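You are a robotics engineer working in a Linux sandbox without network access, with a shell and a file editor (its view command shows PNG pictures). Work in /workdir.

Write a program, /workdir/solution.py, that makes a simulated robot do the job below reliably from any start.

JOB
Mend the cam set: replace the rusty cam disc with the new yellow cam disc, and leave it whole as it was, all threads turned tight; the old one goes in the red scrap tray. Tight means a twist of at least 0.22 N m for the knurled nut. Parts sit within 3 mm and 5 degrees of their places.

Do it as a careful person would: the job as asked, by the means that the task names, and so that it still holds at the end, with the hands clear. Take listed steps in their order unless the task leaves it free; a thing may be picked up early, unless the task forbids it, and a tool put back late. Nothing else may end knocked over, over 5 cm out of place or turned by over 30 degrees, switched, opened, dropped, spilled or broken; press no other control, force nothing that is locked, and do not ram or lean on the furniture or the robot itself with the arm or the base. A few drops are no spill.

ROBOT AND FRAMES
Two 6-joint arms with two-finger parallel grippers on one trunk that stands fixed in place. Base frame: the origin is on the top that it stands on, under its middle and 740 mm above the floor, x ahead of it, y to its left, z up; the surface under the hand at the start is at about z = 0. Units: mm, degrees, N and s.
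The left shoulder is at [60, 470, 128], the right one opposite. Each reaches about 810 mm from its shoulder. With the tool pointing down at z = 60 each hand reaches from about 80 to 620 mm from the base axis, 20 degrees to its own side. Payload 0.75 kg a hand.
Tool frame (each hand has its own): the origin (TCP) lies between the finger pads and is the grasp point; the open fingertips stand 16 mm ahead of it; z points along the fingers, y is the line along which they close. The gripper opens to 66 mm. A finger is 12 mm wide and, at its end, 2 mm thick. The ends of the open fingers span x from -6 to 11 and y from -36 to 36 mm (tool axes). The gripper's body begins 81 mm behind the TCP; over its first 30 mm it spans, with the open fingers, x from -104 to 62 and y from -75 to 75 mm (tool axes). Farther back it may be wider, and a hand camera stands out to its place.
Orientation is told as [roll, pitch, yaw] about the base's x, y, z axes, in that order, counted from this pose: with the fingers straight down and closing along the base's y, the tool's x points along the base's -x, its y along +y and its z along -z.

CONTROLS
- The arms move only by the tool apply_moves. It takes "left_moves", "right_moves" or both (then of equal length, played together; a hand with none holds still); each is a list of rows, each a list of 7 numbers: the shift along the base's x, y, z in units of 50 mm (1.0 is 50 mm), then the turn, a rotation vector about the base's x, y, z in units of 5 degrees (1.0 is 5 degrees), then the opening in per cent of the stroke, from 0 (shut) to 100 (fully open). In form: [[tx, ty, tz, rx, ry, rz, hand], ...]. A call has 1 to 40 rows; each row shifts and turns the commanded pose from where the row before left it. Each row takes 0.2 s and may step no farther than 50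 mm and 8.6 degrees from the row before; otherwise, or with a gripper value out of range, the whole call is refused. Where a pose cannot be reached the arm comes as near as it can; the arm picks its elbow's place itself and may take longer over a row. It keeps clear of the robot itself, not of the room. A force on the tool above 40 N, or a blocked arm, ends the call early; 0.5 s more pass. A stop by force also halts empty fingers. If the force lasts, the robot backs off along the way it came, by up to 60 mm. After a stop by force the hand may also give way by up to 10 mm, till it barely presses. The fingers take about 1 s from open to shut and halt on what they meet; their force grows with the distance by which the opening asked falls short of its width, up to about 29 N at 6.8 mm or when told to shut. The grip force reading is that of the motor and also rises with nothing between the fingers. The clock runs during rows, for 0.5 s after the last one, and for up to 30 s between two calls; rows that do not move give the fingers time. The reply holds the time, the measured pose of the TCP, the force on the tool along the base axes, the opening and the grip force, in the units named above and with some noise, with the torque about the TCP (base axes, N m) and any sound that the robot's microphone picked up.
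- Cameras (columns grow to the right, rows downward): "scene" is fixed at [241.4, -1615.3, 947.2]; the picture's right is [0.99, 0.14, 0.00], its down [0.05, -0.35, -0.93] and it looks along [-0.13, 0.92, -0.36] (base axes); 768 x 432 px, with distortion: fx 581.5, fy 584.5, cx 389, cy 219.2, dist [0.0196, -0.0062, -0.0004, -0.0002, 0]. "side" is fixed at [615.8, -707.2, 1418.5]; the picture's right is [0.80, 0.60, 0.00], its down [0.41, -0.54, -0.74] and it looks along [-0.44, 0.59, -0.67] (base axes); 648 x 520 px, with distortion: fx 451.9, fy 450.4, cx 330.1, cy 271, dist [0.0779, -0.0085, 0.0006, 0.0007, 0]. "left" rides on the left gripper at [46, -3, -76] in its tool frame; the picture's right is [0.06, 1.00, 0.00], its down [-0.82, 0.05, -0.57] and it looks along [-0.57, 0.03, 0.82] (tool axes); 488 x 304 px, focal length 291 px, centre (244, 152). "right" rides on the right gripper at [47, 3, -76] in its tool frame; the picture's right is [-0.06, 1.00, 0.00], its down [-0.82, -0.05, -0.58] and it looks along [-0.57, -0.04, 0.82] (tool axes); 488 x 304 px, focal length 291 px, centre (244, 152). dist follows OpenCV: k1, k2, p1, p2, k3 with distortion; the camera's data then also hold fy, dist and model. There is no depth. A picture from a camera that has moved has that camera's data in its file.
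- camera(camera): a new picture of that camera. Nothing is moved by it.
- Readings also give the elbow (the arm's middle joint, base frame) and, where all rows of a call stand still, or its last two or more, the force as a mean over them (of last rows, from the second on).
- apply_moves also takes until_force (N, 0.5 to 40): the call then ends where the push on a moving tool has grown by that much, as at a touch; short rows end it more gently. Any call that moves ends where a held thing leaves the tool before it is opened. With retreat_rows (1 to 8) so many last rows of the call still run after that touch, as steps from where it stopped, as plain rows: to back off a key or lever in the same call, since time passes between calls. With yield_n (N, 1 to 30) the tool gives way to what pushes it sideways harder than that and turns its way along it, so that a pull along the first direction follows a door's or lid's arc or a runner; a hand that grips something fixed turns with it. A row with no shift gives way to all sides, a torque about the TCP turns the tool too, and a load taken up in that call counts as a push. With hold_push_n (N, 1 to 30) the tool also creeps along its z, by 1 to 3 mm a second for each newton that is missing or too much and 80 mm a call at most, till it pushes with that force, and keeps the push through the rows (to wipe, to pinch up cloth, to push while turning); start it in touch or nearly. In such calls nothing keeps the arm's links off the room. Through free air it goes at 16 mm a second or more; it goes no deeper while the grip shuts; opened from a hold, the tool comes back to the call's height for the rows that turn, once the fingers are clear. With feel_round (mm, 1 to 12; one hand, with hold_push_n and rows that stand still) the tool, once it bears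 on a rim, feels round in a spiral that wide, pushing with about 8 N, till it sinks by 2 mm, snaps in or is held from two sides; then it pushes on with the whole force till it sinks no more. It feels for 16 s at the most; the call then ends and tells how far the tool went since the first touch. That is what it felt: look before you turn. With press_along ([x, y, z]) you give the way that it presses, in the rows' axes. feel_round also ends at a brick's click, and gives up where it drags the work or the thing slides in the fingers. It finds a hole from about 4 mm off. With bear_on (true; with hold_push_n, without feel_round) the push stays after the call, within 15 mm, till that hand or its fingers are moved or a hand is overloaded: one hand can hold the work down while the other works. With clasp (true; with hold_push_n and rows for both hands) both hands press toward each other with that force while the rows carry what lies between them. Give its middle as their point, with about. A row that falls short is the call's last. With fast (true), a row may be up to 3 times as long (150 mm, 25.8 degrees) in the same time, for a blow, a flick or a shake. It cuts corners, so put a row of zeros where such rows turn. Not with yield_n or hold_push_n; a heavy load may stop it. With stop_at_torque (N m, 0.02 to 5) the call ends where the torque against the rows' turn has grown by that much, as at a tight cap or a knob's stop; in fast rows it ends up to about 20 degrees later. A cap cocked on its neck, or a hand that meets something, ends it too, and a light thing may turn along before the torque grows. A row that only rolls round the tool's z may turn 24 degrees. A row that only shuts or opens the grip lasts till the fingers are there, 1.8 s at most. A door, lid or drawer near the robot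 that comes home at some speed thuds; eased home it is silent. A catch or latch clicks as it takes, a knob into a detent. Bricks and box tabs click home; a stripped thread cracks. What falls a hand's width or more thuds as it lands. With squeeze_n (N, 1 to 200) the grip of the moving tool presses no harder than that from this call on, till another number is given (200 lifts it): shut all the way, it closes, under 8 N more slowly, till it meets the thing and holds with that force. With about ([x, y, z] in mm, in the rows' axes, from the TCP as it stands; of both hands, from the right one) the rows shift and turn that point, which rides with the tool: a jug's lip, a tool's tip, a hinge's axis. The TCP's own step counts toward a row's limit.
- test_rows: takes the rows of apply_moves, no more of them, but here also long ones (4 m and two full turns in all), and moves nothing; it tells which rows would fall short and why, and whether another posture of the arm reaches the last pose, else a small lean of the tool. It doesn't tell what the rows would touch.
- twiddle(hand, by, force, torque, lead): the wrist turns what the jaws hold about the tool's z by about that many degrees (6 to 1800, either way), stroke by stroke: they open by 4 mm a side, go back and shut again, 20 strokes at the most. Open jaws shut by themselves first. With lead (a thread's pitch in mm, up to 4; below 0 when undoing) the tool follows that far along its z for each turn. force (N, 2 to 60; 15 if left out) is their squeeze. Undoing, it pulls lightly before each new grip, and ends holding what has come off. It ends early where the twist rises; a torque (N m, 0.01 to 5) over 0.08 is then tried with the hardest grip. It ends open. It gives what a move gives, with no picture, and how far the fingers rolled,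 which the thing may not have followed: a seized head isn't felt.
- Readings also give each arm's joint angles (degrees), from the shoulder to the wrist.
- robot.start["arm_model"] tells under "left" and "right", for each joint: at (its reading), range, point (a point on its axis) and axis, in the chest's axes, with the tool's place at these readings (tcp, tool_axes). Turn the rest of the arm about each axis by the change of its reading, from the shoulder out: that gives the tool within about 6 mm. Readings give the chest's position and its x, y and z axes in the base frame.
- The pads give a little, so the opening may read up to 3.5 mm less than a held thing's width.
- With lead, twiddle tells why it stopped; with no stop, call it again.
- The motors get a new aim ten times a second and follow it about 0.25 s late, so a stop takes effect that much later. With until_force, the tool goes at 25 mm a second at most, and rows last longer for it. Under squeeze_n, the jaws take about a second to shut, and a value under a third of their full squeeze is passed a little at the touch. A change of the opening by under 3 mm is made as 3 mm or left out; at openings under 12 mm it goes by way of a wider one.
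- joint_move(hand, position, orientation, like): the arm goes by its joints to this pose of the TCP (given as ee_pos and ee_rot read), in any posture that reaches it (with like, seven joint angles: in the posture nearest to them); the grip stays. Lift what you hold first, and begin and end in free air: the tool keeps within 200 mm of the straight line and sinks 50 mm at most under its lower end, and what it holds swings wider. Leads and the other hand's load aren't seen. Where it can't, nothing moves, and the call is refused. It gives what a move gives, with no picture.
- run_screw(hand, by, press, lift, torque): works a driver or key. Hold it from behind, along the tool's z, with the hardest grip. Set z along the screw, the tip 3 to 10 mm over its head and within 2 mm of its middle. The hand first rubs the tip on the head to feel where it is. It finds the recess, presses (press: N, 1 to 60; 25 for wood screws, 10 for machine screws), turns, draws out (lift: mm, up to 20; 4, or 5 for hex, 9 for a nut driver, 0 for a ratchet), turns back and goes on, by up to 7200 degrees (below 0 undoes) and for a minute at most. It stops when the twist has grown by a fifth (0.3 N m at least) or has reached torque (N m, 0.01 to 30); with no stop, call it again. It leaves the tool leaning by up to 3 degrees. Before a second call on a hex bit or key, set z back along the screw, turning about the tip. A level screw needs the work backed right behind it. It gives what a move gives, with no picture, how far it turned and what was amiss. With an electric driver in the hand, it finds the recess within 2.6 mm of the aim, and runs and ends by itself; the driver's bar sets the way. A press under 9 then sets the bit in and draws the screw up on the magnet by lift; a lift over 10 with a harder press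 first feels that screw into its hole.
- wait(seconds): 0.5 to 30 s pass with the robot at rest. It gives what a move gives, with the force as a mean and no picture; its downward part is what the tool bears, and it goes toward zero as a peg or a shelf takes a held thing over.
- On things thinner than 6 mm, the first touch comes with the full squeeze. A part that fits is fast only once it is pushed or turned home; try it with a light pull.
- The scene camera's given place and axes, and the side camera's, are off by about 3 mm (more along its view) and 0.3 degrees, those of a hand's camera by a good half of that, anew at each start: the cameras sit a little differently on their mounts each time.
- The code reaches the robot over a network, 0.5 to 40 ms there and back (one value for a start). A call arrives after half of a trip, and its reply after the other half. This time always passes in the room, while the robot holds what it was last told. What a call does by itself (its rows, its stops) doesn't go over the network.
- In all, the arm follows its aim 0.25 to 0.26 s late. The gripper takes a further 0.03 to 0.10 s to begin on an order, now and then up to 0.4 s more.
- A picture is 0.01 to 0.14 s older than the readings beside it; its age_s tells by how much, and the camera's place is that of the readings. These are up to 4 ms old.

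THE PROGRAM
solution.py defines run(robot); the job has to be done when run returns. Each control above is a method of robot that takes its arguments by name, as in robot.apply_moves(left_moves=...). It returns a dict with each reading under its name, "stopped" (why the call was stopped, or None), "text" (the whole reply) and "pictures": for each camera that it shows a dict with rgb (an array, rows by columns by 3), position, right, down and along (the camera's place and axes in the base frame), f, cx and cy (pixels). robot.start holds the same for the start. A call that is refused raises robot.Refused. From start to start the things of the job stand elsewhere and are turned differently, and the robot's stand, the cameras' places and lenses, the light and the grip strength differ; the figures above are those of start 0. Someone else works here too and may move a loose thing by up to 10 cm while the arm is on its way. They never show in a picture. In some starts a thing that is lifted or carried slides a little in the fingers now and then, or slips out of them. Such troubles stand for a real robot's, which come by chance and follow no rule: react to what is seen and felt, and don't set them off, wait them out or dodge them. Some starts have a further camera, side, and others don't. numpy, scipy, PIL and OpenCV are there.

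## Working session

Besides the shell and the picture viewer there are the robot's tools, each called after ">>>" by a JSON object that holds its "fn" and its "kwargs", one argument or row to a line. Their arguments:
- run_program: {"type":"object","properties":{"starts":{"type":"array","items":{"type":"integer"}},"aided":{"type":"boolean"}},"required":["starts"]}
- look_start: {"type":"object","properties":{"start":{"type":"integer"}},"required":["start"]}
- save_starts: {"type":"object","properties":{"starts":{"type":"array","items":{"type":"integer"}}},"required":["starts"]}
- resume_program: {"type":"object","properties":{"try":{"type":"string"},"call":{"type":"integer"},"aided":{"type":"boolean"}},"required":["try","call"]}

Start 0 reads:
time: 0.0
left_ee_pos: [395.2, 469.6, 255.8]
left_ee_rot: [0.1, 1.2, 0.1]
left_contact_force: [-0.5, 0.3, -0.1]
left_moment: [-0.03, -0.03, 0.0]
left_opening: 66.0
left_grip_force: 0.1
left_joint angles: [0.1, -3.6, 0.0, 89.0, -0.1, 95.9, 0.1]
left_elbow: [101.0, 470.1, 430.9]
right_ee_pos: [285.8, -406.4, 263.5]
right_ee_rot: [-0.3, 1.0, 0.0]
right_contact_force: [-0.2, 0.4, -0.5]
right_moment: [0.01, -0.03, 0.02]
right_opening: 66.0
right_grip_force: 0.0
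right_joint angles: [15.8, -22.4, 0.0, 105.7, 0.0, 97.8, 15.7]
right_elbow: [3.1, -486.0, 428.2]
chest position: [-0.1, 0.1, 128.1]
chest axes: [[1.0, -0.0001, 0.0], [0.0001, 1.0, 0.0], [0.0, 0.0, 1.0]]
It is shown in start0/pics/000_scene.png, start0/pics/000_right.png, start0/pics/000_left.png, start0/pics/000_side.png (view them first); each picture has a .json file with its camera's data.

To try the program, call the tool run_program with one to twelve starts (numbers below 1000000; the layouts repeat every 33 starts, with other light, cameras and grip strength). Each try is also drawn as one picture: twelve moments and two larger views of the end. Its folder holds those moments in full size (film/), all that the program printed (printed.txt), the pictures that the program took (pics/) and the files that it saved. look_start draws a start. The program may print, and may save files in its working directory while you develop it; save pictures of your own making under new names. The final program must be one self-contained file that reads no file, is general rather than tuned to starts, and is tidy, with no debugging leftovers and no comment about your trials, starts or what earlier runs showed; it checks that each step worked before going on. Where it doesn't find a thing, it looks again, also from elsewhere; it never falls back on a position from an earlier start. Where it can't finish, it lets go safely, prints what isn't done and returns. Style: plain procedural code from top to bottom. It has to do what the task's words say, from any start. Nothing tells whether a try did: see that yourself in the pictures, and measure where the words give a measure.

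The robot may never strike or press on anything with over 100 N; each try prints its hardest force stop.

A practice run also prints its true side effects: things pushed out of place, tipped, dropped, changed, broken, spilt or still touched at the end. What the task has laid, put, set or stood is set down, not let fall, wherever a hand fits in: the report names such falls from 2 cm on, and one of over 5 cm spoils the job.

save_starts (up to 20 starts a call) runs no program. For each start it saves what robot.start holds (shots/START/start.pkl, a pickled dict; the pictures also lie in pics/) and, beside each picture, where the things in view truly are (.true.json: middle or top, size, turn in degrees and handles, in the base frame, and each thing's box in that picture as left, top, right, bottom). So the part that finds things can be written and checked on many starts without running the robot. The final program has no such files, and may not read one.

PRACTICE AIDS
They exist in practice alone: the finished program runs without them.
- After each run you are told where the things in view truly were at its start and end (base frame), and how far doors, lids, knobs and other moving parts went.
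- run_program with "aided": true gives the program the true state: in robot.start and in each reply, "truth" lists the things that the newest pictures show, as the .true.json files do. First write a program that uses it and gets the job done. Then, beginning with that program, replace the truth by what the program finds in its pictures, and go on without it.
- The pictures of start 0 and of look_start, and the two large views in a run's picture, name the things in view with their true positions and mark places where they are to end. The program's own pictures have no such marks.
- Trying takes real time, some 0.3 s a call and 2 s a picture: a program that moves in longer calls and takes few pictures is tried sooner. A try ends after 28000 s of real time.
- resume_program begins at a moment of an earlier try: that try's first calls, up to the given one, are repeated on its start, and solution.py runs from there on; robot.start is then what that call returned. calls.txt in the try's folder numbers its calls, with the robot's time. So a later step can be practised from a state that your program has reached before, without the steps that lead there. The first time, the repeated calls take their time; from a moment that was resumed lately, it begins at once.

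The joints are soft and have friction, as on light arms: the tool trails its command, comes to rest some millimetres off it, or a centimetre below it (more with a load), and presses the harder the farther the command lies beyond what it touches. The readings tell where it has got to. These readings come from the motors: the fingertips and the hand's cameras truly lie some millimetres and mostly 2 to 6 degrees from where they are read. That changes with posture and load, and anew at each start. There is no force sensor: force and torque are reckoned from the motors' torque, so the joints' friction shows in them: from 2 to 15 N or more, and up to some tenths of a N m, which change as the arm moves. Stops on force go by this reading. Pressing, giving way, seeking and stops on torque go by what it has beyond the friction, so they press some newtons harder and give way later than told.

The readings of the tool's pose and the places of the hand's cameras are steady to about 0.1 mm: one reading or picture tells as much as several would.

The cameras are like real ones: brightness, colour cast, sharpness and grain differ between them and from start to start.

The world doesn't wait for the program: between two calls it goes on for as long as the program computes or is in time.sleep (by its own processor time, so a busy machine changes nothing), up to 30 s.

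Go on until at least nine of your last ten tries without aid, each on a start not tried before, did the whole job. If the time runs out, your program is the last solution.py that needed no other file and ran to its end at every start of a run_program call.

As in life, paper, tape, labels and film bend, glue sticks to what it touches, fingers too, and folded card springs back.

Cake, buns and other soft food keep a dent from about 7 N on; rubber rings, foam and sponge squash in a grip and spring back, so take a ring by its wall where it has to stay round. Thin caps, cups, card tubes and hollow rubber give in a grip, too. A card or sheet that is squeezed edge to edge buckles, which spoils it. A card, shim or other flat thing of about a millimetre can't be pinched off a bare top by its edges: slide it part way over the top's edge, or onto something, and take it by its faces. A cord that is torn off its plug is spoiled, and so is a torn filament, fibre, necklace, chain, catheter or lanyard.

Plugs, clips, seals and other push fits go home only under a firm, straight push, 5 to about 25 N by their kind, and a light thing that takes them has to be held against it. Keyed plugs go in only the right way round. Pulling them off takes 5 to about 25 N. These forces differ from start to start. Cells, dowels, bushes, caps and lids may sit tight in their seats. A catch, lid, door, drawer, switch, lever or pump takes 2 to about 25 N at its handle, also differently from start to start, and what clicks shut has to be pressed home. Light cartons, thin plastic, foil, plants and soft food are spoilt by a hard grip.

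```bash
cd /workdir; ls -laR . | head -50; cat start0/pics/*.json; nproc; python3 -c "import cv2, scipy, numpy; print(cv2.__version__, scipy.__version__, numpy.__version__)"
```

```text
.:
total 16
drwxr-xr-x  4 agent agent 4096 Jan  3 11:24 .
drwxr-xr-x 22 root  root  4096 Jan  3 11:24 ..
drwxr-xr-x  2 agent agent 4096 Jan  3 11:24 pics
drwxr-xr-x  3 agent agent 4096 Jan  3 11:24 start0

./pics:
total 8
drwxr-xr-x 2 agent agent 4096 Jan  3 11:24 .
drwxr-xr-x 4 agent agent 4096 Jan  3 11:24 ..

./start0:
total 12
drwxr-xr-x 3 agent agent 4096 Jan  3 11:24 .
drwxr-xr-x 4 agent agent 4096 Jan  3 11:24 ..
drwxr-xr-x 2 agent agent 4096 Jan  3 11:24 pics

./start0/pics:
total 1456
drwxr-xr-x 2 agent agent   4096 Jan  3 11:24 .
drwxr-xr-x 3 agent agent   4096 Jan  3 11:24 ..
-rw-r--r-- 1 agent agent    192 Jan  1  1970 000_left.json
-rw-r--r-- 1 agent agent 200673 Jan  1  1970 000_left.png
-rw-r--r-- 1 agent agent    198 Jan  1  1970 000_right.json
-rw-r--r-- 1 agent agent 203007 Jan  1  1970 000_right.png
-rw-r--r-- 1 agent agent    275 Jan  1  1970 000_scene.json
-rw-r--r-- 1 agent agent 516418 Jan  1  1970 000_scene.png
-rw-r--r-- 1 agent agent    273 Jan  1  1970 000_side.json
-rw-r--r-- 1 agent agent 539659 Jan  1  1970 000_side.png
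{"position": [349.9, 467.1, 333.0], "right": [-0.06, 0.9982, 0.0043], "down": [0.8289, 0.0474, 0.5573], "along": [0.5561, 0.037, -0.8302], "f": 291.0, "cx": 244.0, "cy": 152.0, "age_s": 0.027}{"position": [241.4, -402.8, 339.7], "right": [0.0612, 0.9981, -0.0056], "down": [0.8264, -0.0475, 0.5611], "along": [0.5598, -0.0389, -0.8277], "f": 291.0, "cx": 244.0, "cy": 152.0, "age_s": 0.017}{"position": [241.4, -1615.3, 947.2], "right": [0.9905, 0.1375, 0.0], "down": [0.0492, -0.3546, -0.9337], "along": [-0.1283, 0.9248, -0.358], "f": 581.5, "cx": 389.0, "cy": 219.2, "fy": 584.5, "dist": [0.0196, -0.0062, -0.0004, -0.0002, 0], "model": "radial", "age_s": 0.059}{"position": [615.8, -707.2, 1418.5], "right": [0.7988, 0.6016, 0.0], "down": [0.4052, -0.538, -0.7391], "along": [-0.4447, 0.5904, -0.6736], "f": 451.9, "cx": 330.1, "cy": 271.0, "fy": 450.4, "dist": [0.0779, -0.0085, 0.0006, 0.0007, 0], "model": "radial", "age_s": 0.103}2
4.12.0 1.16.1 2.3.5
```

View /workdir/start0/pics/000_scene.png

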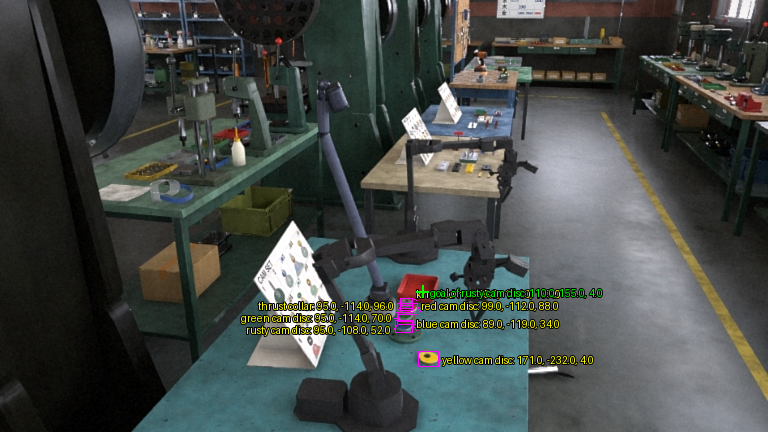

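View /workdir/start0/pics/000_right.png

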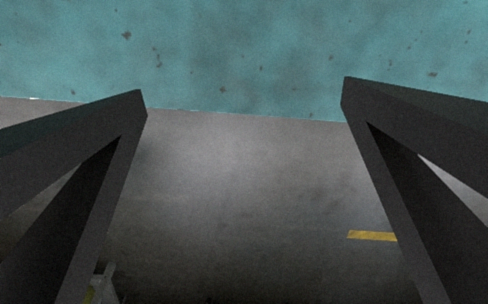

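View /workdir/start0/pics/000_left.png

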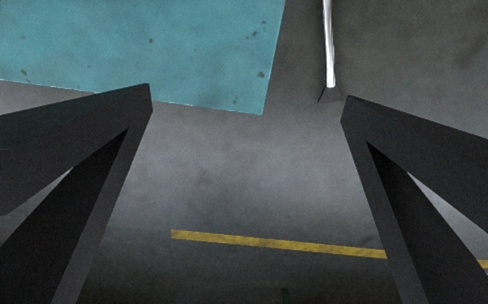

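View /workdir/start0/pics/000_side.png

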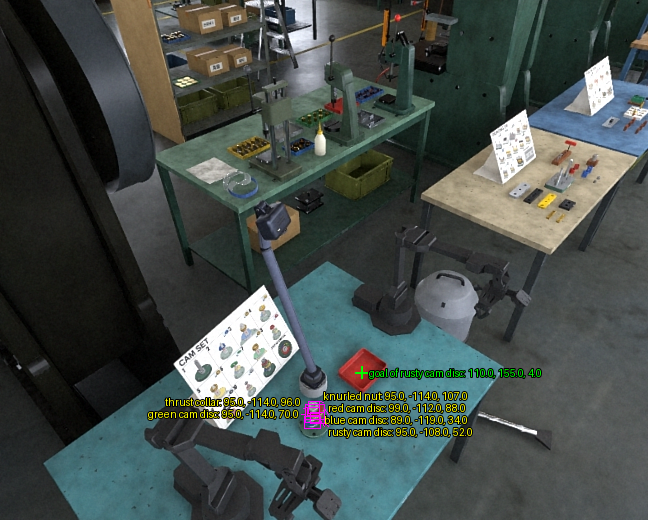

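>>> {"fn": "save_starts", "kwargs": {
  "starts": [0,1,2,3,4,5,6,7,8,9,10,11,12,13,14,15,16,17,18,19]
}}

```text
shots/0: start.pkl, pics/000_scene.true.json, pics/000_right.true.json, pics/000_left.true.json, pics/000_side.true.json
shots/1: start.pkl, pics/000_scene.true.json, pics/000_right.true.json, pics/000_left.true.json, pics/000_side.true.json
shots/2: start.pkl, pics/000_scene.true.json, pics/000_right.true.json, pics/000_left.true.json, pics/000_side.true.json
shots/3: start.pkl, pics/000_scene.true.json, pics/000_right.true.json, pics/000_left.true.json, pics/000_side.true.json
shots/4: start.pkl, pics/000_scene.true.json, pics/000_right.true.json, pics/000_left.true.json, pics/000_side.true.json
shots/5: start.pkl, pics/000_scene.true.json, pics/000_right.true.json, pics/000_left.true.json, pics/000_side.true.json
shots/6: start.pkl, pics/000_scene.true.json, pics/000_right.true.json, pics/000_left.true.json, pics/000_side.true.json
shots/7: start.pkl, pics/000_scene.true.json, pics/000_right.true.json, pics/000_left.true.json, pics/000_side.true.json
shots/8: start.pkl, pics/000_scene.true.json, pics/000_right.true.json, pics/000_left.true.json, pics/000_side.true.json
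shots/9: start.pkl, pics/000_scene.true.json, pics/000_right.true.json, pics/000_left.true.json, pics/000_side.true.json
shots/10: start.pkl, pics/000_scene.true.json, pics/000_right.true.json, pics/000_left.true.json, pics/000_side.true.json
shots/11: start.pkl, pics/000_scene.true.json, pics/000_right.true.json, pics/000_left.true.json, pics/000_side.true.json
shots/12: start.pkl, pics/000_scene.true.json, pics/000_right.true.json, pics/000_left.true.json, pics/000_side.true.json
shots/13: start.pkl, pics/000_scene.true.json, pics/000_right.true.json, pics/000_left.true.json, pics/000_side.true.json
shots/14: start.pkl, pics/000_scene.true.json, pics/000_right.true.json, pics/000_left.true.json, pics/000_side.true.json
shots/15: start.pkl, pics/000_scene.true.json, pics/000_right.true.json, pics/000_left.true.json, pics/000_side.true.json
shots/16: start.pkl, pics/000_scene.true.json, pics/000_right.true.json, pics/000_left.true.json, pics/000_side.true.json
shots/17: start.pkl, pics/000_scene.true.json, pics/000_right.true.json, pics/000_left.true.json, pics/000_side.true.json
shots/18: start.pkl, pics/000_scene.true.json, pics/000_right.true.json, pics/000_left.true.json, pics/000_side.true.json
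shots/19: start.pkl, pics/000_scene.true.json, pics/000_right.true.json, pics/000_left.true.json, pics/000_side.true.json
```

>>> {"fn": "save_starts", "kwargs": {
  "starts": [20,21,22,23,24,25,26,27,28,29,30,31,32]
}}

```text
shots/20: start.pkl, pics/000_scene.true.json, pics/000_right.true.json, pics/000_left.true.json, pics/000_side.true.json
shots/21: start.pkl, pics/000_scene.true.json, pics/000_right.true.json, pics/000_left.true.json, pics/000_side.true.json
shots/22: start.pkl, pics/000_scene.true.json, pics/000_right.true.json, pics/000_left.true.json, pics/000_side.true.json
shots/23: start.pkl, pics/000_scene.true.json, pics/000_right.true.json, pics/000_left.true.json, pics/000_side.true.json
shots/24: start.pkl, pics/000_scene.true.json, pics/000_right.true.json, pics/000_left.true.json, pics/000_side.true.json
shots/25: start.pkl, pics/000_scene.true.json, pics/000_right.true.json, pics/000_left.true.json, pics/000_side.true.json
shots/26: start.pkl, pics/000_scene.true.json, pics/000_right.true.json, pics/000_left.true.json, pics/000_side.true.json
shots/27: start.pkl, pics/000_scene.true.json, pics/000_right.true.json, pics/000_left.true.json, pics/000_side.true.json
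shots/28: start.pkl, pics/000_scene.true.json, pics/000_right.true.json, pics/000_left.true.json, pics/000_side.true.json
shots/29: start.pkl, pics/000_scene.true.json, pics/000_right.true.json, pics/000_left.true.json, pics/000_side.true.json
shots/30: start.pkl, pics/000_scene.true.json, pics/000_right.true.json, pics/000_left.true.json, pics/000_side.true.json
shots/31: start.pkl, pics/000_scene.true.json, pics/000_right.true.json, pics/000_left.true.json, pics/000_side.true.json
shots/32: start.pkl, pics/000_scene.true.json, pics/000_right.true.json, pics/000_left.true.json, pics/000_side.true.json
```

```bash
cd /workdir; ls -R shots/0; cat shots/0/pics/000_scene.true.json; echo; cat shots/0/pics/000_side.true.json; echo; python3 -c "
import pickle
d=pickle.load(open('shots/0/start.pkl','rb'))
for k,v in d.items():
    if k=='pictures':
        for c,p in v.items(): print(c,{kk:(vv if kk!='rgb' else vv.shape) for kk,vv in p.items()})
    else: print(k,v)
"
```

```text
shots/0:
pics
start.pkl

shots/0/pics:
000_left.json
000_left.png
000_left.true.json
000_right.json
000_right.png
000_right.true.json
000_scene.json
000_scene.png
000_scene.true.json
000_side.json
000_side.png
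000_side.true.json
{"time_s": 0.0, "things": [{"name": "blue cam disc", "centre": [89.0, -119.0, 34.0], "size": [55.0, 55.0, 8.0], "yaw": 85.0, "tilt": 0, "foot_top_z": [30.0, 38.0], "box": [395, 320, 412, 332]}, {"name": "yellow cam disc", "centre": [171.0, -232.0, 4.0], "size": [59.0, 51.0, 8.0], "yaw": -44.0, "tilt": 0, "foot_top_z": [0.0, 8.0], "box": [418, 351, 438, 366]}, {"name": "green cam disc", "centre": [95.0, -114.0, 70.0], "size": [66.0, 44.0, 8.0], "yaw": 85.0, "tilt": 0, "foot_top_z": [66.0, 74.0], "box": [398, 312, 413, 321]}, {"name": "red cam disc", "centre": [99.0, -112.0, 88.0], "size": [60.0, 54.0, 8.0], "yaw": 85.0, "tilt": 0, "foot_top_z": [84.0, 92.0], "box": [397, 303, 417, 314]}, {"name": "thrust collar", "centre": [95.0, -114.0, 96.0], "size": [38.0, 38.0, 8.0], "yaw": 85.0, "tilt": 0, "foot_top_z": [92.0, 100.0], "box": [400, 305, 412, 310]}, {"name": "knurled nut", "centre": [95.0, -114.0, 107.0], "size": [34.0, 34.0, 14.0], "yaw": 85.0, "tilt": 0, "foot_top_z": [100.0, 114.0], "box": [400, 298, 412, 308]}, {"name": "rusty cam disc", "centre": [95.0, -108.0, 52.0], "size": [59.0, 51.0, 8.0], "yaw": 85.0, "tilt": 0, "foot_top_z": [48.0, 56.0], "box": [397, 314, 415, 324]}, {"name": "scrap", "top": [110.0, 155.0, 4.0], "size": [144.0, 114.0], "yaw": 85.0}]}
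{"time_s": 0.0, "things": [{"name": "blue cam disc", "centre": [89.0, -119.0, 34.0], "size": [55.0, 55.0, 8.0], "yaw": 85.0, "tilt": 0, "foot_top_z": [30.0, 38.0], "box": [304, 416, 320, 428]}, {"name": "yellow cam disc", "centre": [171.0, -232.0, 4.0], "size": [59.0, 51.0, 8.0], "yaw": -44.0, "tilt": 0, "foot_top_z": [0.0, 8.0]}, {"name": "green cam disc", "centre": [95.0, -114.0, 70.0], "size": [66.0, 44.0, 8.0], "yaw": 85.0, "tilt": 0, "foot_top_z": [66.0, 74.0], "box": [305, 404, 319, 422]}, {"name": "red cam disc", "centre": [99.0, -112.0, 88.0], "size": [60.0, 54.0, 8.0], "yaw": 85.0, "tilt": 0, "foot_top_z": [84.0, 92.0], "box": [305, 404, 324, 419]}, {"name": "thrust collar", "centre": [95.0, -114.0, 96.0], "size": [38.0, 38.0, 8.0], "yaw": 85.0, "tilt": 0, "foot_top_z": [92.0, 100.0], "box": [307, 407, 319, 415]}, {"name": "knurled nut", "centre": [95.0, -114.0, 107.0], "size": [34.0, 34.0, 14.0], "yaw": 85.0, "tilt": 0, "foot_top_z": [100.0, 114.0], "box": [308, 401, 319, 413]}, {"name": "rusty cam disc", "centre": [95.0, -108.0, 52.0], "size": [59.0, 51.0, 8.0], "yaw": 85.0, "tilt": 0, "foot_top_z": [48.0, 56.0], "box": [310, 412, 324, 423]}, {"name": "scrap", "top": [110.0, 155.0, 4.0], "size": [144.0, 114.0], "yaw": 85.0}]}
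stopped None
text time: 0.0
left_ee_pos: [395.2, 469.6, 255.8]
left_ee_rot: [0.1, 1.2, 0.1]
left_contact_force: [-0.5, 0.3, -0.1]
left_moment: [-0.03, -0.03, 0.0]
left_opening: 66.0
left_grip_force: 0.1
left_joint angles: [0.1, -3.6, 0.0, 89.0, -0.1, 95.9, 0.1]
left_elbow: [101.0, 470.1, 430.9]
right_ee_pos: [285.8, -406.4, 263.5]
right_ee_rot: [-0.3, 1.0, 0.0]
right_contact_force: [-0.2, 0.4, -0.5]
right_moment: [0.01, -0.03, 0.02]
right_opening: 66.0
right_grip_force: 0.0
right_joint angles: [15.8, -22.4, 0.0, 105.7, 0.0, 97.8, 15.7]
right_elbow: [3.1, -486.0, 428.2]
chest position: [-0.1, 0.1, 128.1]
chest axes: [[1.0, -0.0001, 0.0], [0.0001, 1.0, 0.0], [0.0, 0.0, 1.0]]
time 0.0
left_ee_pos [395.2, 469.6, 255.8]
left_ee_rot [0.1, 1.2, 0.1]
left_contact_force [-0.5, 0.3, -0.1]
left_moment [-0.03, -0.03, 0.0]
left_opening 66.0
left_grip_force 0.1
left_joint angles [0.1, -3.6, 0.0, 89.0, -0.1, 95.9, 0.1]
left_elbow [101.0, 470.1, 430.9]
right_ee_pos [285.8, -406.4, 263.5]
right_ee_rot [-0.3, 1.0, 0.0]
right_contact_force [-0.2, 0.4, -0.5]
right_moment [0.01, -0.03, 0.02]
right_opening 66.0
right_grip_force 0.0
right_joint angles [15.8, -22.4, 0.0, 105.7, 0.0, 97.8, 15.7]
right_elbow [3.1, -486.0, 428.2]
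chest position [-0.1, 0.1, 128.1]
chest axes [[1.0, -0.0001, 0.0], [0.0001, 1.0, 0.0], [0.0, 0.0, 1.0]]
scene {'position': array([  241.4, -1615.3,   947.2]), 'right': array([0.9905, 0.1375, 0.    ]), 'down': array([ 0.0492, -0.3546, -0.9337]), 'along': array([-0.1283,  0.9248, -0.358 ]), 'f': 581.5, 'cx': 389.0, 'cy': 219.2, 'fy': 584.5, 'dist': array([ 0.0196, -0.0062, -0.0004, -0.0002,  0.    ]), 'model': 'radial', 'age_s': 0.059, 'rgb': (432, 768, 3)}
right {'position': array([ 241.4, -402.8,  339.7]), 'right': array([ 0.0612,  0.9981, -0.0056]), 'down': array([ 0.8264, -0.0475,  0.5611]), 'along': array([ 0.5598, -0.0389, -0.8277]), 'f': 291.0, 'cx': 244.0, 'cy': 152.0, 'age_s': 0.017, 'rgb': (304, 488, 3)}
left {'position': array([349.9, 467.1, 333. ]), 'right': array([-0.06  ,  0.9982,  0.0043]), 'down': array([0.8289, 0.0474, 0.5573]), 'along': array([ 0.5561,  0.037 , -0.8302]), 'f': 291.0, 'cx': 244.0, 'cy': 152.0, 'age_s': 0.027, 'rgb': (304, 488, 3)}
side {'position': array([ 615.8, -707.2, 1418.5]), 'right': array([0.7988, 0.6016, 0.    ]), 'down': array([ 0.4052, -0.538 , -0.7391]), 'along': array([-0.4447,  0.5904, -0.6736]), 'f': 451.9, 'cx': 330.1, 'cy': 271.0, 'fy': 450.4, 'dist': array([ 0.0779, -0.0085,  0.0006,  0.0007,  0.    ]), 'model': 'radial', 'age_s': 0.103, 'rgb': (520, 648, 3)}
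arm_model {'left': {'at': [0.1, -3.61, 0.01, 88.98, -0.1, 95.88, 0.13], 'range': [[-175.0, 175.0], [-104.0, 70.0], [0.0, 0.0], [2.0, 178.0], [-175.0, 175.0], [-105.0, 126.0], [-175.0, 175.0]], 'point': [[60.0, 470.0, -48.0], [60.0, 470.0, 0.0], [60.0, 470.0, 0.0], [100.6, 469.9, 303.2], [299.9, 469.6, 319.3], [399.6, 469.4, 327.4], [397.3, 469.6, 222.6]], 'axis': [[0.0, 0.0, -1.0], [0.0018, 1.0, 0.0], [0.0, 0.0, 0.0], [0.0018, 1.0, 0.0], [-0.9967, 0.0018, -0.0806], [0.0016, 1.0, 0.0018], [0.0219, -0.0018, 0.9998]], 'slides': [False, False, False, False, False, False, False], 'tcp': [395.3, 469.8, 127.7], 'tool_axes': [[-0.9998, -0.0015, 0.0211], [-0.0015, 1.0, 0.0019], [-0.0211, 0.0018, -0.9998]]}, 'right': {'at': [15.78, -22.42, 0.0, 105.66, -0.05, 97.82, 15.73], 'range': [[-175.0, 175.0], [-104.0, 70.0], [0.0, 0.0], [2.0, 178.0], [-175.0, 175.0], [-105.0, 126.0], [-175.0, 175.0]], 'point': [[60.0, -470.0, -48.0], [60.0, -470.0, 0.0], [60.0, -470.0, 0.0], [2.9, -486.1, 300.1], [194.0, -432.1, 323.6], [289.6, -405.1, 335.4], [287.7, -405.7, 230.6]], 'axis': [[0.0, 0.0, 1.0], [-0.2719, 0.9623, 0.0], [0.0, 0.0, 0.0], [-0.2719, 0.9623, 0.0], [0.9556, 0.2701, 0.1176], [-0.2718, 0.9623, -0.0008], [-0.0176, -0.0058, -0.9998]], 'slides': [False, False, False, False, False, False, False], 'tcp': [286.1, -406.3, 135.6], 'tool_axes': [[-0.9999, 0.0001, 0.0168], [0.0, 1.0, -0.0058], [-0.0168, -0.0058, -0.9998]]}}
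```

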